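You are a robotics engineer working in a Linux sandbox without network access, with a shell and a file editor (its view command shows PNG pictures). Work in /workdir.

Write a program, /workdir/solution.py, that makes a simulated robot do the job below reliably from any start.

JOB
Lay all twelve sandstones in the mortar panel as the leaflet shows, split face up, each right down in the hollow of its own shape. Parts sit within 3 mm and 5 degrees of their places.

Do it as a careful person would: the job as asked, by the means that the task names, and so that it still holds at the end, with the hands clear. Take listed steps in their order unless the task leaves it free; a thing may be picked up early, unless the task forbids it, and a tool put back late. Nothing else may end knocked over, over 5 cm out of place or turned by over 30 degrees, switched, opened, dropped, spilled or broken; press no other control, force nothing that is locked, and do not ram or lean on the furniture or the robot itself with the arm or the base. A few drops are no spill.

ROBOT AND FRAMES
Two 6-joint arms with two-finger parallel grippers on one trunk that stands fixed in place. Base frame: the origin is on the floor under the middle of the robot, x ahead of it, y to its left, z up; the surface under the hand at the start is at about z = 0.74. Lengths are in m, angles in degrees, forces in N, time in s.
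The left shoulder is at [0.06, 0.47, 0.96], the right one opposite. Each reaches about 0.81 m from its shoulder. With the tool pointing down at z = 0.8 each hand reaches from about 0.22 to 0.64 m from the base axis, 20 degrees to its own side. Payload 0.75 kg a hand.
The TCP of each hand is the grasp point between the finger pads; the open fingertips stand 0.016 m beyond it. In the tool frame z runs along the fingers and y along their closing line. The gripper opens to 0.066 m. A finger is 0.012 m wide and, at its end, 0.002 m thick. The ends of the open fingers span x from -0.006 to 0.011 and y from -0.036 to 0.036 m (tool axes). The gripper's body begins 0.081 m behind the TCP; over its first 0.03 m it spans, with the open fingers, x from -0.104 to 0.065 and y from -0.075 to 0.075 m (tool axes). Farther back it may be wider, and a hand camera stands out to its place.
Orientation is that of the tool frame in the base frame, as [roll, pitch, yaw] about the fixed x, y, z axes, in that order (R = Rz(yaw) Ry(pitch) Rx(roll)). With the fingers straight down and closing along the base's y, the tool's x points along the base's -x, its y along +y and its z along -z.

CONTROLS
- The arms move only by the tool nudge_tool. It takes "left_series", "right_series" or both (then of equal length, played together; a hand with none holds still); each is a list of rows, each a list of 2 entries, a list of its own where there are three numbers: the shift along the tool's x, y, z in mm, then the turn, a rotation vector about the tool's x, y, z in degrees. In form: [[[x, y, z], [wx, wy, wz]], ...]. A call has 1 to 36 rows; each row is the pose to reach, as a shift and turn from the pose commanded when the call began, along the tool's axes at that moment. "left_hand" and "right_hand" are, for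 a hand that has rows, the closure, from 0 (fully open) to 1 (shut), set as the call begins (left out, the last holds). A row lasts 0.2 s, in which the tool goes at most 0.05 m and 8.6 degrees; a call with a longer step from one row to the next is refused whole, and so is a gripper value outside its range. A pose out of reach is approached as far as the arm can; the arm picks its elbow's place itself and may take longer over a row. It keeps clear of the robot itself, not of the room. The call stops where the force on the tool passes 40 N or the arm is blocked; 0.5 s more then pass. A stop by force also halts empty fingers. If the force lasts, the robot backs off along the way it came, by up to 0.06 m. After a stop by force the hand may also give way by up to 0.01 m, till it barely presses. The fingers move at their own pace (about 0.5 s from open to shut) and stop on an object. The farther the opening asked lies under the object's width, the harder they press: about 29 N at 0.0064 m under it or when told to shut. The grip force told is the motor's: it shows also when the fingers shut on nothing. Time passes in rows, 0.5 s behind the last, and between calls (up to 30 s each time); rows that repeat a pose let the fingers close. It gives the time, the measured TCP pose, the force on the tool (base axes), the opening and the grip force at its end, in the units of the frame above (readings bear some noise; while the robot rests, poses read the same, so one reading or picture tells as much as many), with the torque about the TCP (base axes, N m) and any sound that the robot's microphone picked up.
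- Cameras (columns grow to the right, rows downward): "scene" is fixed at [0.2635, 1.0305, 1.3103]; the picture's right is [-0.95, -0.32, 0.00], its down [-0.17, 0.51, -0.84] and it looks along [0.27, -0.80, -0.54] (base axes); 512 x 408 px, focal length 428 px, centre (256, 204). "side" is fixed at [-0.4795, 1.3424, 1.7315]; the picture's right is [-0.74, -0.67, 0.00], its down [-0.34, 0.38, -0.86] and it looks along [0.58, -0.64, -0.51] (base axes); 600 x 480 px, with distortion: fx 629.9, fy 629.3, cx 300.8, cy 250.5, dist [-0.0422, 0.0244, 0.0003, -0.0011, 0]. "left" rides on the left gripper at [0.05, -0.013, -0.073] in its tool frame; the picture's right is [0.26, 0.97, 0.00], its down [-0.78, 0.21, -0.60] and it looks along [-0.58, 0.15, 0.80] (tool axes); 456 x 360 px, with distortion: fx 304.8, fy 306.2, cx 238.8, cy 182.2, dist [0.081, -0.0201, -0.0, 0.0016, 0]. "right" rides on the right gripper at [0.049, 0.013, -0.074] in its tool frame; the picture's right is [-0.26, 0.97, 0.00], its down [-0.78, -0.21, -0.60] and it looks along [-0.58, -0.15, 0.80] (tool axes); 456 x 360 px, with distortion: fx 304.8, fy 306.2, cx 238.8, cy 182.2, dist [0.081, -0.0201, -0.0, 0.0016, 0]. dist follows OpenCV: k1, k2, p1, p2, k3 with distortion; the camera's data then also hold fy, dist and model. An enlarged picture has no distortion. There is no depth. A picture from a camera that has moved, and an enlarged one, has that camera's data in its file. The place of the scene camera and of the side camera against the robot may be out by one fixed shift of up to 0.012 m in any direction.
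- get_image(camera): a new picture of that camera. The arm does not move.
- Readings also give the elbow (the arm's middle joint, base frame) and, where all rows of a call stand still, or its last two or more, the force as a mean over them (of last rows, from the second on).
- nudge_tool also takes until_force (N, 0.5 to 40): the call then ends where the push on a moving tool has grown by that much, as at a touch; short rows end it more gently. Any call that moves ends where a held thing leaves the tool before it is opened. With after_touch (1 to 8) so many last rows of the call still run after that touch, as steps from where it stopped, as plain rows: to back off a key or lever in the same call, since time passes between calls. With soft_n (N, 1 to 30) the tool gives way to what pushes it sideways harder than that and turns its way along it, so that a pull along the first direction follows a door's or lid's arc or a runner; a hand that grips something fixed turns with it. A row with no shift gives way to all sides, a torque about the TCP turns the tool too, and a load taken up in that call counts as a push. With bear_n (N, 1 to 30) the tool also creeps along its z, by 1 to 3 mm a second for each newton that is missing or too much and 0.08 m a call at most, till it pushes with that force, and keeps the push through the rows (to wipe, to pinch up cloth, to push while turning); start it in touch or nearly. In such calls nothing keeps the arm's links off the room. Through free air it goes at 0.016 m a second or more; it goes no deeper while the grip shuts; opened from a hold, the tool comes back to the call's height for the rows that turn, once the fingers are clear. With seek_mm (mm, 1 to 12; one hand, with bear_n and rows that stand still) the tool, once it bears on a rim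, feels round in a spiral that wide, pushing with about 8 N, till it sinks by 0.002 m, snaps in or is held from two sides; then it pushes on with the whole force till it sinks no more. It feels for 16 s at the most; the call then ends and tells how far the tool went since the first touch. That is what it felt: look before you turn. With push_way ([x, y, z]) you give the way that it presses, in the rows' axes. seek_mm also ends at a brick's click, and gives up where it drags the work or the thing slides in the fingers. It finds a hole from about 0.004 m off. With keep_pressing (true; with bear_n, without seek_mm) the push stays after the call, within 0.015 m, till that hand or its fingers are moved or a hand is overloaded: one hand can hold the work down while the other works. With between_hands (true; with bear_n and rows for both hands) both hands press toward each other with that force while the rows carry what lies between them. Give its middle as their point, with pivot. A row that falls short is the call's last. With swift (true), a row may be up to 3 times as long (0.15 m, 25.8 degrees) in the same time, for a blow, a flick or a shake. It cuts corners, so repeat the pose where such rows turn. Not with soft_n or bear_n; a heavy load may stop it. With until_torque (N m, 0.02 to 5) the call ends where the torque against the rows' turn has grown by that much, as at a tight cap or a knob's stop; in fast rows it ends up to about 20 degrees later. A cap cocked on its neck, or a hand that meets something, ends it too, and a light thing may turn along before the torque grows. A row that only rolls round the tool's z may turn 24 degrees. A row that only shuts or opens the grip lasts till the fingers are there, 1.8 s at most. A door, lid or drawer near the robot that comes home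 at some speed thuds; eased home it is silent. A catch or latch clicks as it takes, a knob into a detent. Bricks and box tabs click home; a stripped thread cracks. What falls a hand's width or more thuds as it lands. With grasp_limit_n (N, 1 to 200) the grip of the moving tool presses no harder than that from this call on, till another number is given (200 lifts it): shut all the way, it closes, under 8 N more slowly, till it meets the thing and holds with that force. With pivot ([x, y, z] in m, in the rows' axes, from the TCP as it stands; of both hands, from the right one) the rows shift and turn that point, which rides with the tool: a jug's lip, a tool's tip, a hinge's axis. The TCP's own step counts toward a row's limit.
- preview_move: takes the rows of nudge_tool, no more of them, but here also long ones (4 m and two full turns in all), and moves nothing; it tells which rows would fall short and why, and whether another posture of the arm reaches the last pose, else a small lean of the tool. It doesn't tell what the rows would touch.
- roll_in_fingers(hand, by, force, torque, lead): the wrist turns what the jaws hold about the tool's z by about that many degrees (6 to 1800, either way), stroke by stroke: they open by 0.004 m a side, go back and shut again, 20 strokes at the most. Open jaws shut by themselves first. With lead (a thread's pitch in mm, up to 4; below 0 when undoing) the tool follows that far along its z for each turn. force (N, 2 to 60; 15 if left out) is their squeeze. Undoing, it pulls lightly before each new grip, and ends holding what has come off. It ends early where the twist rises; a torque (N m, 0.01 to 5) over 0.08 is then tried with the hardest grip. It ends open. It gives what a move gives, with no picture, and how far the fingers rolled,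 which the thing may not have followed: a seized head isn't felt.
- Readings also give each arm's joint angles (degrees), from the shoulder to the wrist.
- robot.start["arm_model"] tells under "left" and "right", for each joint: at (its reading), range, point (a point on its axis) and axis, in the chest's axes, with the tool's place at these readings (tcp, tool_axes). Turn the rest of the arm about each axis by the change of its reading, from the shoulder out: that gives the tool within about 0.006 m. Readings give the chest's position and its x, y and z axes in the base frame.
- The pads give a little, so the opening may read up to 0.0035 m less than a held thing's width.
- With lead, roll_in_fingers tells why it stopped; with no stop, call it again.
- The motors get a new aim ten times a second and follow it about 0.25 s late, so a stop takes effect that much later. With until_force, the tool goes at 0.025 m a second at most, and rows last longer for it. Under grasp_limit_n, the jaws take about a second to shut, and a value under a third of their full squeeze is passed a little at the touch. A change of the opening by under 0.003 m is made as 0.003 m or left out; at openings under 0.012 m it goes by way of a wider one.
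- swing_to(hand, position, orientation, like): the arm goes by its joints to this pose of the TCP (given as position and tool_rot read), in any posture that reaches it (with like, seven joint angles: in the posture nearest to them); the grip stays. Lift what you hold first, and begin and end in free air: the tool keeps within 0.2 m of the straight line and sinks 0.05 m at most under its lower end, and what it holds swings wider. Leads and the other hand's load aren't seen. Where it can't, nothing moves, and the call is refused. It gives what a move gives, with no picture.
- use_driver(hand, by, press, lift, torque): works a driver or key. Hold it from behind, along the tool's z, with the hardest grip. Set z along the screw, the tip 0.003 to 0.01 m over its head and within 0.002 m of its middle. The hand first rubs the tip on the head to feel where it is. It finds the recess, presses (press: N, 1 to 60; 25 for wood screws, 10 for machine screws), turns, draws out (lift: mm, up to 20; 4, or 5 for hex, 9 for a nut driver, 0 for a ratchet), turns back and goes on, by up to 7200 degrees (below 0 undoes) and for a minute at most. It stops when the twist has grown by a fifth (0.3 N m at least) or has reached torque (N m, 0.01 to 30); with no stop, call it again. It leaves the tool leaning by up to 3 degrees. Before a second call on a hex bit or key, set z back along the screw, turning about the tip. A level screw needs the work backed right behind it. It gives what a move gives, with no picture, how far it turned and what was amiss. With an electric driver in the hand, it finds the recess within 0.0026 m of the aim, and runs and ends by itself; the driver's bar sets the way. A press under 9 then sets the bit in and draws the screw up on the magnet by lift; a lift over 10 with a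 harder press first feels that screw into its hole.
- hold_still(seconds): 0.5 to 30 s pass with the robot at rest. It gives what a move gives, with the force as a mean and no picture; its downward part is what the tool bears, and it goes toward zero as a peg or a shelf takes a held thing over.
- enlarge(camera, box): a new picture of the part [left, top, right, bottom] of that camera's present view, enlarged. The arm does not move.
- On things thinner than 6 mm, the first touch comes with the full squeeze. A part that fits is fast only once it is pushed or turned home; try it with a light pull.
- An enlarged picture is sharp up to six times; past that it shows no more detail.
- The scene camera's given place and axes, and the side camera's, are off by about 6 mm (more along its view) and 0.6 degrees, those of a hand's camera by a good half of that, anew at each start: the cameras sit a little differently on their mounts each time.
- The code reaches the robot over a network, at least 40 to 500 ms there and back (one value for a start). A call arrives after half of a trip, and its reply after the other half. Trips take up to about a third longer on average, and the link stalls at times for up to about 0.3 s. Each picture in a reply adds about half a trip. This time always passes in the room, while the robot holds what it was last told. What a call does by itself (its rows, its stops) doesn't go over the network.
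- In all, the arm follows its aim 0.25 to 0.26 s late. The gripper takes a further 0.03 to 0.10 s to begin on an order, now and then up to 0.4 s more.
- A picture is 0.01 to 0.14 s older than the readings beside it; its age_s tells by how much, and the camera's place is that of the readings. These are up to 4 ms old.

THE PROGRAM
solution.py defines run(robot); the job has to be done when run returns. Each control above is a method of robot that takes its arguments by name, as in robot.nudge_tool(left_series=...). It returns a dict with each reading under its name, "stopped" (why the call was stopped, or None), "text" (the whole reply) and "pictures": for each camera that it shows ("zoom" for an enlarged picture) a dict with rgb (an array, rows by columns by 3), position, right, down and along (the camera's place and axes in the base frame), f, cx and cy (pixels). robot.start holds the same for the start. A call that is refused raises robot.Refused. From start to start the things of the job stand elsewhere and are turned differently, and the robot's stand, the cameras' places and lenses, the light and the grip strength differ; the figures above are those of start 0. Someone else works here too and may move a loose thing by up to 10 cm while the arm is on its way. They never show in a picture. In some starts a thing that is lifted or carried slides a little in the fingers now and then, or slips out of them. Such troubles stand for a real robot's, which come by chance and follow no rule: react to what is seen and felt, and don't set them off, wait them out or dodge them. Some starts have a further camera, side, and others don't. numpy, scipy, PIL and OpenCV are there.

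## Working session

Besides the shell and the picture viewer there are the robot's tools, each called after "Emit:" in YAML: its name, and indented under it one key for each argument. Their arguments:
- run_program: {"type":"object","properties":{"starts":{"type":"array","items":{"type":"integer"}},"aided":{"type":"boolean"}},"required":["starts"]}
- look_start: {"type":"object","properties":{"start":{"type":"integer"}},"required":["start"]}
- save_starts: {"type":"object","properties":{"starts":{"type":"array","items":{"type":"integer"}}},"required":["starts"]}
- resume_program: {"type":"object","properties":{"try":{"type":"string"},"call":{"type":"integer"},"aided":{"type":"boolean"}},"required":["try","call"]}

Start 0 reads:
t: 0.0
left_position: [0.3257, 0.1375, 1.0207]
left_tool_rot: [179.0, -0.8, 179.9]
left_contact_force: [-0.2, 0.4, -1.0]
left_ft_torque: [-0.01, -0.01, -0.03]
left_opening: 0.066
left_grasp_force: 0.0
left_joint angles: [51.4, 14.0, 0.0, 79.1, 0.0, 88.2, 51.2]
left_elbow: [0.1411, 0.368, 1.237]
right_position: [0.3223, -0.1434, 0.9968]
right_tool_rot: [-179.1, -0.7, -179.7]
right_contact_force: [0.0, -0.9, 0.5]
right_ft_torque: [-0.02, 0.02, 0.01]
right_opening: 0.066
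right_grasp_force: 0.0
right_joint angles: [51.2, 13.1, 0.0, 85.0, 0.0, 83.1, 50.9]
right_elbow: [0.1389, -0.3718, 1.2391]
chest position: [-0.0, -0.0, 0.9601]
chest axes: [[1.0, 0.0, 0.0], [0.0, 1.0, 0.0], [0.0, 0.0, 1.0]]
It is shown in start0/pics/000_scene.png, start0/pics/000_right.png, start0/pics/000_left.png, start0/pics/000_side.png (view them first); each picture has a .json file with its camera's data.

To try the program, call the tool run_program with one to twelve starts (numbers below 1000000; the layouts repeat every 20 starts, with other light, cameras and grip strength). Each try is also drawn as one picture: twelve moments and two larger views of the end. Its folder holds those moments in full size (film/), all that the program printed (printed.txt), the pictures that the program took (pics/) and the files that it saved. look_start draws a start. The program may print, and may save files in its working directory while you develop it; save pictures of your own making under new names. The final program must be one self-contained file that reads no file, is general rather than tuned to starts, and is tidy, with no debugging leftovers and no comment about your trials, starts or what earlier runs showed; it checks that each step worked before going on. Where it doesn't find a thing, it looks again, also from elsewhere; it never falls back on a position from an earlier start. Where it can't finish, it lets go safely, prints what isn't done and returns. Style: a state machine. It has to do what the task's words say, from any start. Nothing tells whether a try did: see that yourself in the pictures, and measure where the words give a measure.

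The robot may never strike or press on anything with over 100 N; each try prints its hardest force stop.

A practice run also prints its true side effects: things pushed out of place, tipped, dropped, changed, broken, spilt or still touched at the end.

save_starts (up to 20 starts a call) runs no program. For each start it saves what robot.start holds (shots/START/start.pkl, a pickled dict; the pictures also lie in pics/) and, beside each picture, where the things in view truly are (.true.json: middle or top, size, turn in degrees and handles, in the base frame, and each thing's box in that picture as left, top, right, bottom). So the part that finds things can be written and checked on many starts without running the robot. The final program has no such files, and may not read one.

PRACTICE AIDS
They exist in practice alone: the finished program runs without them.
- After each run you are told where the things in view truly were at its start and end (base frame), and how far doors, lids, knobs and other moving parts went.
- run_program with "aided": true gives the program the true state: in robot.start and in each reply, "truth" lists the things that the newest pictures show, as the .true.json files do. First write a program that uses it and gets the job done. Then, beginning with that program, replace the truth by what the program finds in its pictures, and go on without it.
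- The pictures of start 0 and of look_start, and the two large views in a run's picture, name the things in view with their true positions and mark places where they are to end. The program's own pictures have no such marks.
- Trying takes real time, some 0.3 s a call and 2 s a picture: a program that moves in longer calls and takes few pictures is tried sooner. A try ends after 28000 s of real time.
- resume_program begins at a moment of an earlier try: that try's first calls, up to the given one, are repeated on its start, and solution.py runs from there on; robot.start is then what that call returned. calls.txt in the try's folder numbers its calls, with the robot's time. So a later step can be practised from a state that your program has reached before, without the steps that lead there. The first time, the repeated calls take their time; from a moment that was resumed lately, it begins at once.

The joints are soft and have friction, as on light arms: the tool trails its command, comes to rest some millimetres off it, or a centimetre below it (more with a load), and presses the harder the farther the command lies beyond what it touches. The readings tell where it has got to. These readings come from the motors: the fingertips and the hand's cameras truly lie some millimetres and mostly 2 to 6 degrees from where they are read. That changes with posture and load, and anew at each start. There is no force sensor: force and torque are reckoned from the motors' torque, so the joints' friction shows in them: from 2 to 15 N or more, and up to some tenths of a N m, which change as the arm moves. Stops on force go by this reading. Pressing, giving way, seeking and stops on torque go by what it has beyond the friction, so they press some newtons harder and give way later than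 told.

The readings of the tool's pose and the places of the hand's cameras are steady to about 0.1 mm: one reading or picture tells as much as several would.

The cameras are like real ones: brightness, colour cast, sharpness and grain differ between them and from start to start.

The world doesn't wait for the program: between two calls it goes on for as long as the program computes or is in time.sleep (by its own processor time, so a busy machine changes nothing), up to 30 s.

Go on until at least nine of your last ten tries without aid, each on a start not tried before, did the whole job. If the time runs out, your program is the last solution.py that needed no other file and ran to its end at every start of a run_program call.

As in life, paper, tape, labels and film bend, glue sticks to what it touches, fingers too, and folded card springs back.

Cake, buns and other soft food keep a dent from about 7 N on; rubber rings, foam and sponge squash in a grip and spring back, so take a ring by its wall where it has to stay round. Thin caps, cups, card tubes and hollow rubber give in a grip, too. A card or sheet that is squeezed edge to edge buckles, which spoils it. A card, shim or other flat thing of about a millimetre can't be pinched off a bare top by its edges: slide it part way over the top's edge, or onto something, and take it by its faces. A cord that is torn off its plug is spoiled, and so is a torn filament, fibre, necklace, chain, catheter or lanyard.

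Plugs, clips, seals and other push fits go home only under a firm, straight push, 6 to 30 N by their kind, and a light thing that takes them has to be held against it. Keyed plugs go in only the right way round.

```bash
cd /workdir; ls -laR . | head -50; for f in start0/pics/*.json; do echo $f; cat $f; echo; done; nproc; free -g; python3 -V; pip list 2>/dev/null
```

```text
.:
total 16
drwxr-xr-x  4 agent agent 4096 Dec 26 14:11 .
drwxr-xr-x 22 root  root  4096 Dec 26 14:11 ..
drwxr-xr-x  2 agent agent 4096 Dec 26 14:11 pics
drwxr-xr-x  3 agent agent 4096 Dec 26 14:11 start0

./pics:
total 8
drwxr-xr-x 2 agent agent 4096 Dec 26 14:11 .
drwxr-xr-x 4 agent agent 4096 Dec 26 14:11 ..

./start0:
total 12
drwxr-xr-x 3 agent agent 4096 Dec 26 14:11 .
drwxr-xr-x 4 agent agent 4096 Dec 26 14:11 ..
drwxr-xr-x 2 agent agent 4096 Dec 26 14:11 pics

./start0/pics:
total 1244
drwxr-xr-x 2 agent agent   4096 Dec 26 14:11 .
drwxr-xr-x 3 agent agent   4096 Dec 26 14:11 ..
-rw-r--r-- 1 agent agent    271 Jan  1  1970 000_left.json
-rw-r--r-- 1 agent agent 237138 Jan  1  1970 000_left.png
-rw-r--r-- 1 agent agent    274 Jan  1  1970 000_right.json
-rw-r--r-- 1 agent agent 232647 Jan  1  1970 000_right.png
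-rw-r--r-- 1 agent agent    199 Jan  1  1970 000_scene.json
-rw-r--r-- 1 agent agent 323628 Jan  1  1970 000_scene.png
-rw-r--r-- 1 agent agent    277 Jan  1  1970 000_side.json
-rw-r--r-- 1 agent agent 447715 Jan  1  1970 000_side.png
start0/pics/000_left.json
{"position": [0.2766, 0.124, 1.0947], "right": [-0.2515, 0.9676, 0.0195], "down": [0.7845, 0.192, 0.5896], "along": [0.5668, 0.1636, -0.8074], "f": 304.8, "cx": 238.8, "cy": 182.2, "fy": 306.2, "dist": [0.081, -0.0201, -0.0, 0.0016, 0], "model": "radial", "age_s": 0.036}
start0/pics/000_right.json
{"position": [0.2759, -0.1296, 1.0705], "right": [0.2532, 0.9672, -0.0189], "down": [0.7831, -0.1935, 0.591], "along": [0.568, -0.1645, -0.8064], "f": 304.8, "cx": 238.8, "cy": 182.2, "fy": 306.2, "dist": [0.081, -0.0201, -0.0, 0.0016, 0], "model": "radial", "age_s": 0.023}
start0/pics/000_scene.json
{"position": [0.2635, 1.0305, 1.3103], "right": [-0.9471, -0.3211, 0.0], "down": [-0.1727, 0.5093, -0.8431], "along": [0.2707, -0.7984, -0.5378], "f": 428.4, "cx": 256.0, "cy": 204.0, "age_s": 0.048}
start0/pics/000_side.json
{"position": [-0.4795, 1.3424, 1.7315], "right": [-0.7414, -0.6711, 0.0], "down": [-0.3418, 0.3776, -0.8606], "along": [0.5775, -0.638, -0.5093], "f": 629.9, "cx": 300.8, "cy": 250.5, "fy": 629.3, "dist": [-0.0422, 0.0244, 0.0003, -0.0011, 0], "model": "radial", "age_s": 0.07}
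2
               total        used        free      shared  buff/cache   available
Mem:               3           0           3           0           0           3
Swap:              0           0           0
Python 3.13.15
```

View /workdir/start0/pics/000_scene.png

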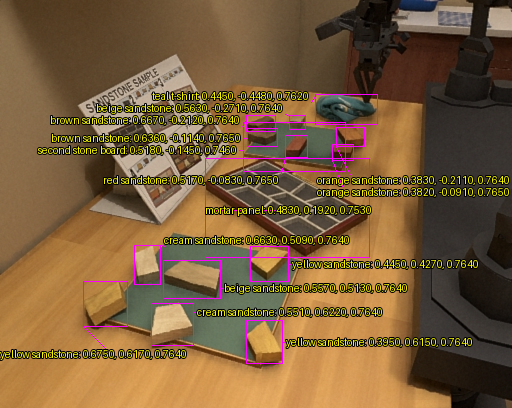

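View /workdir/start0/pics/000_right.png

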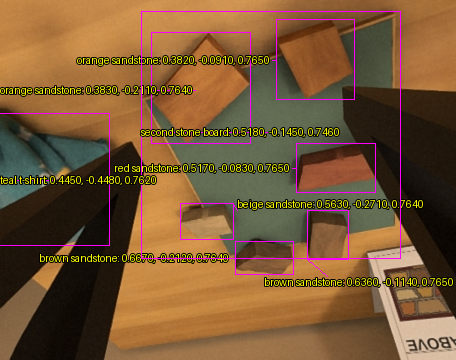

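View /workdir/start0/pics/000_left.png

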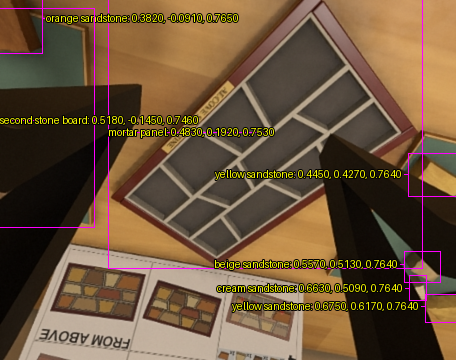

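View /workdir/start0/pics/000_side.png

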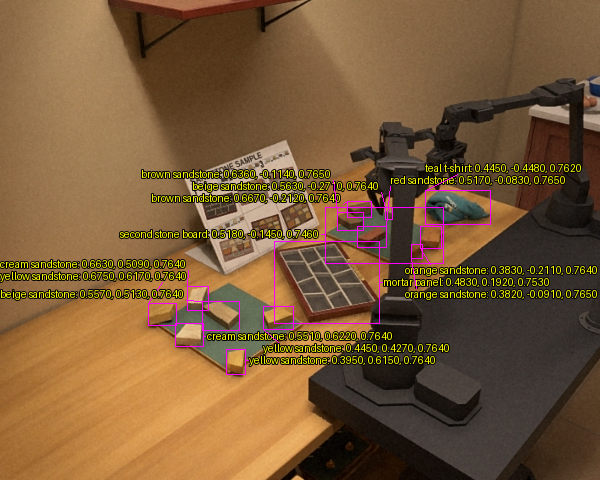

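Emit:
save_starts:
  starts: [0,1,2,3,4,5,6,7,8,9,10,11,12,13,14,15,16,17,18,19]

```text
shots/0: start.pkl, pics/000_scene.true.json, pics/000_right.true.json, pics/000_left.true.json, pics/000_side.true.json
shots/1: start.pkl, pics/000_scene.true.json, pics/000_right.true.json, pics/000_left.true.json, pics/000_side.true.json
shots/2: start.pkl, pics/000_scene.true.json, pics/000_right.true.json, pics/000_left.true.json, pics/000_side.true.json
shots/3: start.pkl, pics/000_scene.true.json, pics/000_right.true.json, pics/000_left.true.json, pics/000_side.true.json
shots/4: start.pkl, pics/000_scene.true.json, pics/000_right.true.json, pics/000_left.true.json, pics/000_side.true.json
shots/5: start.pkl, pics/000_scene.true.json, pics/000_right.true.json, pics/000_left.true.json, pics/000_side.true.json
shots/6: start.pkl, pics/000_scene.true.json, pics/000_right.true.json, pics/000_left.true.json, pics/000_side.true.json
shots/7: start.pkl, pics/000_scene.true.json, pics/000_right.true.json, pics/000_left.true.json, pics/000_side.true.json
shots/8: start.pkl, pics/000_scene.true.json, pics/000_right.true.json, pics/000_left.true.json, pics/000_side.true.json
shots/9: start.pkl, pics/000_scene.true.json, pics/000_right.true.json, pics/000_left.true.json, pics/000_side.true.json
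shots/10: start.pkl, pics/000_scene.true.json, pics/000_right.true.json, pics/000_left.true.json, pics/000_side.true.json
shots/11: start.pkl, pics/000_scene.true.json, pics/000_right.true.json, pics/000_left.true.json, pics/000_side.true.json
shots/12: start.pkl, pics/000_scene.true.json, pics/000_right.true.json, pics/000_left.true.json, pics/000_side.true.json
shots/13: start.pkl, pics/000_scene.true.json, pics/000_right.true.json, pics/000_left.true.json, pics/000_side.true.json
shots/14: start.pkl, pics/000_scene.true.json, pics/000_right.true.json, pics/000_left.true.json, pics/000_side.true.json
shots/15: start.pkl, pics/000_scene.true.json, pics/000_right.true.json, pics/000_left.true.json, pics/000_side.true.json
shots/16: start.pkl, pics/000_scene.true.json, pics/000_right.true.json, pics/000_left.true.json, pics/000_side.true.json
shots/17: start.pkl, pics/000_scene.true.json, pics/000_right.true.json, pics/000_left.true.json, pics/000_side.true.json
shots/18: start.pkl, pics/000_scene.true.json, pics/000_right.true.json, pics/000_left.true.json, pics/000_side.true.json
shots/19: start.pkl, pics/000_scene.true.json, pics/000_right.true.json, pics/000_left.true.json, pics/000_side.true.json
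```

```bash
cd /workdir; ls -R shots/0 shots/1; python3 -c "
import pickle,json
s=pickle.load(open('shots/0/start.pkl','rb'))
for k,v in s.items():
    if k=='pictures':
        for c,p in v.items(): print(c,{a:(b if a!='rgb' else b.shape) for a,b in p.items()})
    else: print(k,':',v)
"; cat shots/0/pics/000_scene.true.json; python3 -c "
import numpy,scipy,cv2,PIL;print(numpy.__version__,scipy.__version__,cv2.__version__,PIL.__version__)"; python3 -c "import matplotlib" ; python3 -c "import torch"; python3 -c "import sklearn"; which gcc g++ cc
```

```text
shots/0:
pics
start.pkl

shots/0/pics:
000_left.json
000_left.png
000_left.true.json
000_right.json
000_right.png
000_right.true.json
000_scene.json
000_scene.png
000_scene.true.json
000_side.json
000_side.png
000_side.true.json

shots/1:
pics
start.pkl

shots/1/pics:
000_left.json
000_left.png
000_left.true.json
000_right.json
000_right.png
000_right.true.json
000_scene.json
000_scene.png
000_scene.true.json
000_side.json
000_side.png
000_side.true.json
stopped : None
text : t: 0.0
left_position: [0.3257, 0.1375, 1.0207]
left_tool_rot: [179.0, -0.8, 179.9]
left_contact_force: [-0.2, 0.4, -1.0]
left_ft_torque: [-0.01, -0.01, -0.03]
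left_opening: 0.066
left_grasp_force: 0.0
left_joint angles: [51.4, 14.0, 0.0, 79.1, 0.0, 88.2, 51.2]
left_elbow: [0.1411, 0.368, 1.237]
right_position: [0.3223, -0.1434, 0.9968]
right_tool_rot: [-179.1, -0.7, -179.7]
right_contact_force: [0.0, -0.9, 0.5]
right_ft_torque: [-0.02, 0.02, 0.01]
right_opening: 0.066
right_grasp_force: 0.0
right_joint angles: [51.2, 13.1, 0.0, 85.0, 0.0, 83.1, 50.9]
right_elbow: [0.1389, -0.3718, 1.2391]
chest position: [-0.0, -0.0, 0.9601]
chest axes: [[1.0, 0.0, 0.0], [0.0, 1.0, 0.0], [0.0, 0.0, 1.0]]
t : 0.0
left_position : [0.3257, 0.1375, 1.0207]
left_tool_rot : [179.0, -0.8, 179.9]
left_contact_force : [-0.2, 0.4, -1.0]
left_ft_torque : [-0.01, -0.01, -0.03]
left_opening : 0.066
left_grasp_force : 0.0
left_joint angles : [51.4, 14.0, 0.0, 79.1, 0.0, 88.2, 51.2]
left_elbow : [0.1411, 0.368, 1.237]
right_position : [0.3223, -0.1434, 0.9968]
right_tool_rot : [-179.1, -0.7, -179.7]
right_contact_force : [0.0, -0.9, 0.5]
right_ft_torque : [-0.02, 0.02, 0.01]
right_opening : 0.066
right_grasp_force : 0.0
right_joint angles : [51.2, 13.1, 0.0, 85.0, 0.0, 83.1, 50.9]
right_elbow : [0.1389, -0.3718, 1.2391]
chest position : [-0.0, -0.0, 0.9601]
chest axes : [[1.0, 0.0, 0.0], [0.0, 1.0, 0.0], [0.0, 0.0, 1.0]]
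scene {'position': array([0.2635, 1.0305, 1.3103]), 'right': array([-0.9471, -0.3211,  0.    ]), 'down': array([-0.1727,  0.5093, -0.8431]), 'along': array([ 0.2707, -0.7984, -0.5378]), 'f': 428.4, 'cx': 256.0, 'cy': 204.0, 'age_s': 0.048, 'rgb': (408, 512, 3)}
right {'position': array([ 0.2759, -0.1296,  1.0705]), 'right': array([ 0.2532,  0.9672, -0.0189]), 'down': array([ 0.7831, -0.1935,  0.591 ]), 'along': array([ 0.568 , -0.1645, -0.8064]), 'f': 304.8, 'cx': 238.8, 'cy': 182.2, 'fy': 306.2, 'dist': array([ 0.081 , -0.0201, -0.    ,  0.0016,  0.    ]), 'model': 'radial', 'age_s': 0.023, 'rgb': (360, 456, 3)}
left {'position': array([0.2766, 0.124 , 1.0947]), 'right': array([-0.2515,  0.9676,  0.0195]), 'down': array([0.7845, 0.192 , 0.5896]), 'along': array([ 0.5668,  0.1636, -0.8074]), 'f': 304.8, 'cx': 238.8, 'cy': 182.2, 'fy': 306.2, 'dist': array([ 0.081 , -0.0201, -0.    ,  0.0016,  0.    ]), 'model': 'radial', 'age_s': 0.036, 'rgb': (360, 456, 3)}
side {'position': array([-0.4795,  1.3424,  1.7315]), 'right': array([-0.7414, -0.6711,  0.    ]), 'down': array([-0.3418,  0.3776, -0.8606]), 'along': array([ 0.5775, -0.638 , -0.5093]), 'f': 629.9, 'cx': 300.8, 'cy': 250.5, 'fy': 629.3, 'dist': array([-0.0422,  0.0244,  0.0003, -0.0011,  0.    ]), 'model': 'radial', 'age_s': 0.07, 'rgb': (480, 600, 3)}
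arm_model : {'left': {'at': [51.37, 14.02, 0.0, 79.09, 0.03, 88.18, 51.18], 'range': [[-175.0, 175.0], [-104.0, 70.0], [0.0, 0.0], [2.0, 178.0], [-175.0, 175.0], [-105.0, 126.0], [-175.0, 175.0]], 'point': [[0.06, 0.47, -0.048], [0.06, 0.47, 0.0], [0.06, 0.47, 0.0], [0.1415, 0.3681, 0.2766], [0.2661, 0.2121, 0.2658], [0.3285, 0.1341, 0.2603], [0.327, 0.1359, 0.1556]], 'axis': [[0.0, 0.0, -1.0], [0.7812, 0.6243, 0.0], [0.0, 0.0, 0.0], [0.7812, 0.6243, 0.0], [-0.6234, 0.78, 0.0543], [0.7812, 0.6243, -0.0005], [0.0145, -0.0173, 0.9997]], 'slides': [False, False, False, False, False, False, False], 'tcp': [0.3257, 0.1375, 0.0606], 'tool_axes': [[-0.9999, 0.0023, 0.0137], [0.0025, 0.9998, 0.0173], [-0.0137, 0.0173, -0.9998]]}, 'right': {'at': [51.23, 13.08, 0.0, 85.03, -0.01, 83.07, 50.91], 'range': [[-175.0, 175.0], [-104.0, 70.0], [0.0, 0.0], [2.0, 178.0], [-175.0, 175.0], [-105.0, 126.0], [-175.0, 175.0]], 'point': [[0.06, -0.47, -0.0481], [0.06, -0.47, 0.0], [0.06, -0.47, 0.0], [0.1388, -0.3719, 0.2787], [0.2628, -0.2175, 0.2505], [0.3248, -0.1403, 0.2364], [0.3235, -0.142, 0.1317]], 'axis': [[0.0, 0.0, 1.0], [-0.7797, 0.6262, 0.0], [0.0, 0.0, 0.0], [-0.7797, 0.6262, 0.0], [0.6199, 0.7719, -0.141], [-0.7797, 0.6262, -0.0001], [-0.0128, -0.0161, -0.9998]], 'slides': [False, False, False, False, False, False, False], 'tcp': [0.3223, -0.1435, 0.0367], 'tool_axes': [[-0.9999, -0.0047, 0.0121], [-0.0049, 0.9999, -0.016], [-0.012, -0.0161, -0.9998]]}}
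{"time_s": 0.0, "things": [{"name": "mortar panel", "centre": [0.483, 0.192, 0.753], "size": [0.352, 0.205, 0.026], "yaw": -30.0, "tilt": 0, "foot_top_z": [0.74, 0.766], "box": [205, 158, 369, 257]}, {"name": "orange sandstone", "centre": [0.383, -0.211, 0.764], "size": [0.096, 0.056, 0.024], "yaw": -63.0, "tilt": 0, "foot_top_z": [0.752, 0.776], "box": [336, 127, 364, 146]}, {"name": "cream sandstone", "centre": [0.551, 0.622, 0.764], "size": [0.065, 0.056, 0.025], "yaw": -144.0, "tilt": 0, "foot_top_z": [0.752, 0.777], "box": [151, 303, 193, 345]}, {"name": "brown sandstone", "centre": [0.667, -0.212, 0.764], "size": [0.084, 0.056, 0.026], "yaw": -130.0, "tilt": 14, "foot_top_z": [0.74, 0.788], "box": [246, 115, 275, 131]}, {"name": "yellow sandstone", "centre": [0.675, 0.617, 0.764], "size": [0.067, 0.056, 0.024], "yaw": 54.0, "tilt": 17, "foot_top_z": [0.74, 0.788], "box": [83, 281, 127, 326]}, {"name": "beige sandstone", "centre": [0.563, -0.271, 0.764], "size": [0.063, 0.038, 0.025], "yaw": -91.0, "tilt": 0, "foot_top_z": [0.752, 0.777], "box": [289, 115, 305, 129]}, {"name": "red sandstone", "centre": [0.517, -0.083, 0.765], "size": [0.107, 0.038, 0.026], "yaw": -93.0, "tilt": 0, "foot_top_z": [0.752, 0.778], "box": [285, 135, 307, 157]}, {"name": "yellow sandstone", "centre": [0.395, 0.615, 0.764], "size": [0.065, 0.038, 0.024], "yaw": -48.0, "tilt": 0, "foot_top_z": [0.752, 0.776], "box": [246, 320, 282, 363]}, {"name": "cream sandstone", "centre": [0.663, 0.509, 0.764], "size": [0.079, 0.038, 0.025], "yaw": 128.0, "tilt": 0, "foot_top_z": [0.752, 0.777], "box": [134, 245, 160, 284]}, {"name": "brown sandstone", "centre": [0.636, -0.114, 0.765], "size": [0.077, 0.047, 0.026], "yaw": 166.0, "tilt": 0, "foot_top_z": [0.752, 0.778], "box": [247, 128, 277, 146]}, {"name":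 "yellow sandstone", "centre": [0.445, 0.427, 0.764], "size": [0.072, 0.047, 0.024], "yaw": -107.0, "tilt": 0, "foot_top_z": [0.752, 0.776], "box": [250, 246, 288, 281]}, {"name": "beige sandstone", "centre": [0.557, 0.513, 0.764], "size": [0.106, 0.047, 0.025], "yaw": -2.0, "tilt": 0, "foot_top_z": [0.752, 0.777], "box": [163, 260, 220, 298]}, {"name": "orange sandstone", "centre": [0.382, -0.091, 0.765], "size": [0.058, 0.047, 0.026], "yaw": 14.0, "tilt": 0, "foot_top_z": [0.752, 0.778], "box": [332, 144, 353, 160]}, {"name": "second stone board", "centre": [0.518, -0.145, 0.746], "size": [0.256, 0.286, 0.012], "yaw": -90.0, "tilt": 0, "foot_top_z": [0.74, 0.752], "box": [243, 122, 345, 171]}, {"name": "teal t-shirt", "centre": [0.445, -0.448, 0.762], "corners": [[0.329, -0.504, 0.745], [0.463, -0.559, 0.755], [0.54, -0.445, 0.756], [0.414, -0.342, 0.75]], "top_z": 0.805, "own_corners": [[0.468, -0.499, 0.743], [0.439, -0.444, 0.742], [0.507, -0.416, 0.741], [0.33, -0.492, 0.741]], "lies_open": 0.22, "neck": [0.41, -0.403, 0.742], "box": [315, 94, 377, 124]}]}2.3.5 1.16.1 4.12.0 12.3.0Traceback (most recent call last):
  File "<string>", line 1, in <module>
    import matplotlib
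ModuleNotFoundError: No module named 'matplotlib'
Traceback (most recent call last):
  File "<string>", line 1, in <module>
    import torch
ModuleNotFoundError: No module named 'torch'
Traceback (most recent call last):
  File "<string>", line 1, in <module>
    import sklearn
ModuleNotFoundError: No module named 'sklearn'
which: no gcc in (/usr/local/sbin:/usr/local/bin:/usr/sbin:/usr/bin:/sbin:/bin)
which: no g++ in (/usr/local/sbin:/usr/local/bin:/usr/sbin:/usr/bin:/sbin:/bin)
which: no cc in (/usr/local/sbin:/usr/local/bin:/usr/sbin:/usr/bin:/sbin:/bin)
```

```bash
cd /workdir; mkdir -p dev view; cat > dev/mont.py <<'E'
import pickle,sys,numpy as np,cv2
def load(i): return pickle.load(open(f'/workdir/shots/{i}/start.pkl','rb'))
if __name__=='__main__':
  for g in range(0,20,4):
    rows=[]
    for i in range(g,g+4):
        s=load(i)
        ims=[]
        for c in ['scene','left','right']:
            im=s['pictures'][c]['rgb']
            can=np.zeros((408,512,3),np.uint8); h,w=im.shape[:2]; 
            if h>408 or w>512: 
                k=min(408/h,512/w); im=cv2.resize(im,None,fx=k,fy=k); h,w=im.shape[:2]
            can[:h,:w]=im
            cv2.putText(can,f'{i} {c}',(5,20),0,0.6,(255,255,0),2)
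            ims.append(can)
        rows.append(np.hstack(ims))
    cv2.imwrite(f'/workdir/view/m{g}.png',np.vstack(rows)[...,::-1])
E
python3 dev/mont.py; python3 -c "
import json,pickle
for i in range(20):
    s=pickle.load(open(f'shots/{i}/start.pkl','rb'))
    print(i,{c:p['rgb'].shape for c,p in s['pictures'].items()}, s['left_position'],s['right_position'],s['left_tool_rot'], s['chest position'], s['pictures']['scene']['position'])
    T={}
    for c in s['pictures']:
        for t in json.load(open(f'shots/{i}/pics/000_{c}.true.json'))['things']:
            T[(t['name'],tuple(t['centre']))]=t
    for t in sorted(T.values(),key=lambda t:(('sandstone' in t['name']),t.get('size',[0,0])[1],t.get('size',[0])[0])):
        print('   ',t['name'],t['centre'],t.get('size'),t.get('yaw'),t.get('tilt'))
" > view/truth.txt; head -130 view/truth.txt
```

```text
0 {'scene': (408, 512, 3), 'right': (360, 456, 3), 'left': (360, 456, 3), 'side': (480, 600, 3)} [0.3257, 0.1375, 1.0207] [0.3223, -0.1434, 0.9968] [179.0, -0.8, 179.9] [-0.0, -0.0, 0.9601] [0.2635 1.0305 1.3103]
    teal t-shirt [0.445, -0.448, 0.762] None None None
    mortar panel [0.483, 0.192, 0.753] [0.352, 0.205, 0.026] -30.0 0
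    second stone board [0.518, -0.145, 0.746] [0.256, 0.286, 0.012] -90.0 0
    beige sandstone [0.563, -0.271, 0.764] [0.063, 0.038, 0.025] -91.0 0
    yellow sandstone [0.395, 0.615, 0.764] [0.065, 0.038, 0.024] -48.0 0
    cream sandstone [0.663, 0.509, 0.764] [0.079, 0.038, 0.025] 128.0 0
    red sandstone [0.517, -0.083, 0.765] [0.107, 0.038, 0.026] -93.0 0
    orange sandstone [0.382, -0.091, 0.765] [0.058, 0.047, 0.026] 14.0 0
    yellow sandstone [0.445, 0.427, 0.764] [0.072, 0.047, 0.024] -107.0 0
    brown sandstone [0.636, -0.114, 0.765] [0.077, 0.047, 0.026] 166.0 0
    beige sandstone [0.557, 0.513, 0.764] [0.106, 0.047, 0.025] -2.0 0
    cream sandstone [0.551, 0.622, 0.764] [0.065, 0.056, 0.025] -144.0 0
    yellow sandstone [0.675, 0.617, 0.764] [0.067, 0.056, 0.024] 54.0 17
    brown sandstone [0.667, -0.212, 0.764] [0.084, 0.056, 0.026] -130.0 14
    orange sandstone [0.383, -0.211, 0.764] [0.096, 0.056, 0.024] -63.0 0
1 {'scene': (408, 512, 3), 'right': (360, 456, 3), 'left': (360, 456, 3), 'side': (480, 600, 3)} [0.3199, 0.1516, 1.0447] [0.31, -0.7333, 1.0654] [179.1, -0.7, 179.8] [0.0, 0.0001, 0.96] [0.2773 1.0032 1.3752]
    teal t-shirt [0.445, -0.448, 0.762] None None None
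    mortar panel [0.504, 0.186, 0.753] [0.352, 0.205, 0.026] -94.0 0
    beige sandstone [0.538, -0.224, 0.764] [0.063, 0.038, 0.025] 92.0 0
    yellow sandstone [0.447, 0.555, 0.764] [0.065, 0.038, 0.024] -174.0 0
    cream sandstone [0.641, 0.482, 0.764] [0.079, 0.038, 0.025] 122.0 0
    red sandstone [0.589, -0.049, 0.765] [0.107, 0.038, 0.026] -172.0 0
    orange sandstone [0.39, -0.109, 0.762] [0.058, 0.047, 0.026] 73.0 24
    yellow sandstone [0.436, 0.438, 0.764] [0.072, 0.047, 0.024] -24.0 0
    brown sandstone [0.641, -0.139, 0.765] [0.077, 0.047, 0.026] 98.0 0
    beige sandstone [0.528, 0.464, 0.764] [0.106, 0.047, 0.025] 91.0 0
    cream sandstone [0.53, 0.589, 0.764] [0.065, 0.056, 0.025] 86.0 0
    yellow sandstone [0.653, 0.606, 0.764] [0.067, 0.056, 0.024] -101.0 0
    brown sandstone [0.635, -0.284, 0.765] [0.084, 0.056, 0.026] -49.0 0
    orange sandstone [0.469, -0.228, 0.764] [0.096, 0.056, 0.024] -90.0 0
2 {'scene': (408, 512, 3), 'right': (360, 456, 3), 'left': (360, 456, 3), 'side': (480, 600, 3)} [0.3308, 0.1239, 1.0045] [0.3062, -0.1766, 1.0593] [179.0, -0.8, 179.9] [0.0, 0.0002, 0.96] [0.013  0.9654 1.1852]
    teal t-shirt [0.445, -0.448, 0.762] None None None
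    mortar panel [0.5, 0.18, 0.753] [0.352, 0.205, 0.026] -90.0 0
    second stone board [0.53, -0.155, 0.746] [0.256, 0.286, 0.012] -90.0 0
    beige sandstone [0.506, -0.247, 0.764] [0.063, 0.038, 0.025] -171.0 0
    yellow sandstone [0.34, 0.572, 0.752] [0.065, 0.038, 0.024] 137.0 0
    cream sandstone [0.624, 0.472, 0.764] [0.079, 0.038, 0.025] 85.0 0
    red sandstone [0.511, -0.075, 0.765] [0.107, 0.038, 0.026] -101.0 0
    orange sandstone [0.417, -0.132, 0.765] [0.058, 0.047, 0.026] 177.0 0
    yellow sandstone [0.355, 0.476, 0.758] [0.072, 0.047, 0.024] 23.0 12
    brown sandstone [0.605, -0.086, 0.765] [0.077, 0.047, 0.026] 60.0 0
    beige sandstone [0.532, 0.472, 0.764] [0.106, 0.047, 0.025] 92.0 0
    cream sandstone [0.519, 0.637, 0.764] [0.065, 0.056, 0.025] 167.0 0
    yellow sandstone [0.623, 0.597, 0.764] [0.067, 0.056, 0.024] -95.0 0
    brown sandstone [0.616, -0.181, 0.765] [0.084, 0.056, 0.026] 9.0 0
    orange sandstone [0.392, -0.276, 0.764] [0.096, 0.056, 0.024] -149.0 0
3 {'scene': (408, 512, 3), 'right': (360, 456, 3), 'left': (360, 456, 3), 'side': (480, 600, 3)} [0.2735, 0.0944, 1.0524] [0.3733, -0.1865, 0.9889] [179.0, -0.7, 179.9] [-0.0, 0.0001, 0.9598] [0.1086 0.9945 1.3084]
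    teal t-shirt [0.445, -0.448, 0.762] None None None
    mortar panel [0.486, 0.139, 0.753] [0.352, 0.205, 0.026] 17.0 0
    second stone board [0.517, -0.167, 0.746] [0.256, 0.286, 0.012] -93.0 0
    beige sandstone [0.549, -0.242, 0.764] [0.063, 0.038, 0.025] -16.0 0
    yellow sandstone [0.381, 0.545, 0.76] [0.065, 0.038, 0.024] 153.0 22
    cream sandstone [0.626, 0.496, 0.764] [0.079, 0.038, 0.025] -179.0 0
    red sandstone [0.52, -0.105, 0.765] [0.107, 0.038, 0.026] -96.0 0
    orange sandstone [0.435, -0.091, 0.765] [0.058, 0.047, 0.026] -12.0 0
    yellow sandstone [0.342, 0.422, 0.752] [0.072, 0.047, 0.024] -72.0 0
    brown sandstone [0.652, -0.101, 0.765] [0.077, 0.047, 0.026] -24.0 0
    beige sandstone [0.517, 0.425, 0.764] [0.106, 0.047, 0.025] -170.0 0
    cream sandstone [0.507, 0.518, 0.764] [0.065, 0.056, 0.025] 6.0 0
    yellow sandstone [0.632, 0.606, 0.764] [0.067, 0.056, 0.024] -112.0 0
    brown sandstone [0.66, -0.247, 0.764] [0.084, 0.056, 0.026] -4.0 16
    orange sandstone [0.416, -0.201, 0.764] [0.096, 0.056, 0.024] -2.0 0
4 {'scene': (408, 512, 3), 'right': (360, 456, 3), 'left': (360, 456, 3), 'side': (480, 600, 3)} [0.279, 0.078, 1.0835] [0.3972, -0.2466, 1.0015] [179.0, -0.6, 179.8] [0.0, -0.0001, 0.96] [0.1992 1.0697 1.1027]
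    teal t-shirt [0.445, -0.448, 0.762] None None None
    mortar panel [0.5, 0.115, 0.753] [0.352, 0.205, 0.026] 173.0 0
    second stone board [0.53, -0.155, 0.746] [0.256, 0.286, 0.012] -90.0 0
    beige sandstone [0.53, -0.217, 0.764] [0.063, 0.038, 0.025] 94.0 0
    yellow sandstone [0.357, 0.576, 0.761] [0.065, 0.038, 0.024] -64.0 17
    cream sandstone [0.587, 0.484, 0.764] [0.079, 0.038, 0.025] 177.0 0
    red sandstone [0.526, -0.107, 0.765] [0.107, 0.038, 0.026] 72.0 0
    orange sandstone [0.417, -0.082, 0.765] [0.058, 0.047, 0.026] -119.0 0
    yellow sandstone [0.42, 0.467, 0.764] [0.072, 0.047, 0.024] -13.0 0
    brown sandstone [0.669, -0.126, 0.765] [0.077, 0.047, 0.026] 2.0 0
    beige sandstone [0.564, 0.414, 0.764] [0.106, 0.047, 0.025] 171.0 0
    cream sandstone [0.502, 0.595, 0.764] [0.065, 0.056, 0.025] -153.0 0
    yellow sandstone [0.664, 0.567, 0.762] [0.067, 0.056, 0.024] 69.0 17
    brown sandstone [0.642, -0.253, 0.765] [0.084, 0.056, 0.026] 74.0 0
    orange sandstone [0.439, -0.249, 0.764] [0.096, 0.056, 0.024] 18.0 0
5 {'scene': (408, 512, 3), 'right': (360, 456, 3), 'left': (360, 456, 3), 'side': (480, 600, 3)} [0.2727, 0.0985, 1.0679] [0.3338, -0.1131, 1.0063] [178.9, -0.7, 179.9] [0.0, 0.0001, 0.96] [-0.0616  1.2891  1.1079]
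    teal t-shirt [0.445, -0.448, 0.762] None None None
    mortar panel [0.48, 0.217, 0.753] [0.352, 0.205, 0.026] 174.0 0
    second stone board [0.542, -0.14, 0.746] [0.256, 0.286, 0.012] -87.0 0
    beige sandstone [0.533, -0.23, 0.764] [0.063, 0.038, 0.025] -76.0 0
    yellow sandstone [0.415, 0.522, 0.764] [0.065, 0.038, 0.024] -26.0 0
    cream sandstone [0.596, 0.394, 0.764] [0.079, 0.038, 0.025] -22.0 0
    red sandstone [0.555, -0.071, 0.765] [0.107, 0.038, 0.026] -90.0 0
    orange sandstone [0.447, -0.083, 0.765] [0.058, 0.047, 0.026] -92.0 0
    yellow sandstone [0.362, 0.422, 0.759] [0.072, 0.047, 0.024] 42.0 13
    brown sandstone [0.63, -0.073, 0.765] [0.077, 0.047, 0.026] -83.0 0
    beige sandstone [0.475, 0.43, 0.764] [0.106, 0.047, 0.025] 1.0 0
    cream sandstone [0.52, 0.573, 0.764] [0.065, 0.056, 0.025] 90.0 0
    yellow sandstone [0.634, 0.552, 0.764] [0.067, 0.056, 0.024] 78.0 0
    brown sandstone [0.651, -0.157, 0.765] [0.084, 0.056, 0.026] -179.0 0
    orange sandstone [0.418, -0.209, 0.764] [0.096, 0.056, 0.024] 51.0 0
6 {'scene': (408, 512, 3), 'right': (360, 456, 3), 'left': (360, 456, 3), 'side': (480, 600, 3)} [0.3313, 0.1236, 0.9991] [0.4064, -0.2795, 1.0087] [178.9, -0.8, 179.9] [-0.0001, -0.0, 0.96] [0.1722 0.9838 1.1909]
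    teal t-shirt [0.445, -0.498, 0.762] None None None
    mortar panel [0.5, 0.13, 0.753] [0.352, 0.205, 0.026] -90.0 0
    second stone board [0.53, -0.205, 0.746] [0.256, 0.286, 0.012] -90.0 0
    beige sandstone [0.533, -0.341, 0.763] [0.063, 0.038, 0.025] -50.0 18
    yellow sandstone [0.393, 0.569, 0.764] [0.065, 0.038, 0.024] 144.0 0
    cream sandstone [0.645, 0.347, 0.764] [0.079, 0.038, 0.025] 79.0 0
    red sandstone [0.551, -0.113, 0.765] [0.107, 0.038, 0.026] 6.0 0
    orange sandstone [0.438, -0.143, 0.765] [0.058, 0.047, 0.026] -95.0 0
    yellow sandstone [0.448, 0.462, 0.764] [0.072, 0.047, 0.024] -90.0 0
    brown sandstone [0.681, -0.155, 0.763] [0.077, 0.047, 0.026] -177.0 16
    beige sandstone [0.53, 0.403, 0.764] [0.106, 0.047, 0.025] 92.0 0
    cream sandstone [0.519, 0.521, 0.764] [0.065, 0.056, 0.025] 91.0 0
    yellow sandstone [0.622, 0.528, 0.764] [0.067, 0.056, 0.024] -95.0 0
    brown sandstone [0.642, -0.254, 0.765] [0.084, 0.056, 0.026] 118.0 0
    orange sandstone [0.412, -0.256, 0.764] [0.096, 0.056, 0.024] -150.0 0
7 {'scene': (408, 512, 3), 'right': (360, 456, 3), 'left': (360, 456, 3), 'side': (480, 600, 3)} [0.3427, 0.086, 1.0127] [0.3047, -0.1801, 1.0702] [178.9, -0.8, 179.7] [0.0, -0.0002, 0.96] [ 0.1613 -0.7758  1.0683]
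    mortar panel [0.504, 0.138, 0.753] [0.352, 0.205, 0.026] -87.0 0
    second stone board [0.53, -0.205, 0.746] [0.256, 0.286, 0.012] -90.0 0
    beige sandstone [0.517, -0.327, 0.764] [0.063, 0.038, 0.025] 99.0 0
    yellow sandstone [0.377, 0.489, 0.762] [0.065, 0.038, 0.024] -162.0 16
    cream sandstone [0.643, 0.372, 0.764] [0.079, 0.038, 0.025] 166.0 0
    red sandstone [0.53, -0.143, 0.765] [0.107, 0.038, 0.026] -93.0 0
    orange sandstone [0.408, -0.2, 0.765] [0.058, 0.047, 0.026] 166.0 0
    yellow sandstone [0.381, 0.396, 0.762] [0.072, 0.047, 0.024] -105.0 21
    brown sandstone [0.676, -0.144, 0.765] [0.077, 0.047, 0.026] -129.0 17
    beige sandstone [0.542, 0.394, 0.764] [0.106, 0.047, 0.025] 87.0 0
    cream sandstone [0.481, 0.521, 0.764] [0.065, 0.056, 0.025] 164.0 0
    yellow sandstone [0.68, 0.537, 0.762] [0.067, 0.056, 0.024] -16.0 16
    brown sandstone [0.654, -0.296, 0.765] [0.084, 0.056, 0.026] -110.0 0
    orange sandstone [0.419, -0.31, 0.764] [0.096, 0.056, 0.024] 149.0 0
8 {'scene': (408, 512, 3), 'right': (360, 456, 3), 'left': (360, 456, 3), 'side': (480, 600, 3)} [0.3414, 0.0884, 0.9827] [0.4086, -0.2601, 1.0189] [178.9, -0.7, 179.8] [0.0, -0.0001, 0.9601] [ 0.1113 -0.7228  1.1524]
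    teal t-shirt [0.445, -0.498, 0.762] None None None
    mortar panel [0.501, 0.055, 0.753] [0.352, 0.205, 0.026] -178.0 0
    second stone board [0.53, -0.205, 0.746] [0.256, 0.286, 0.012] -90.0 0
```

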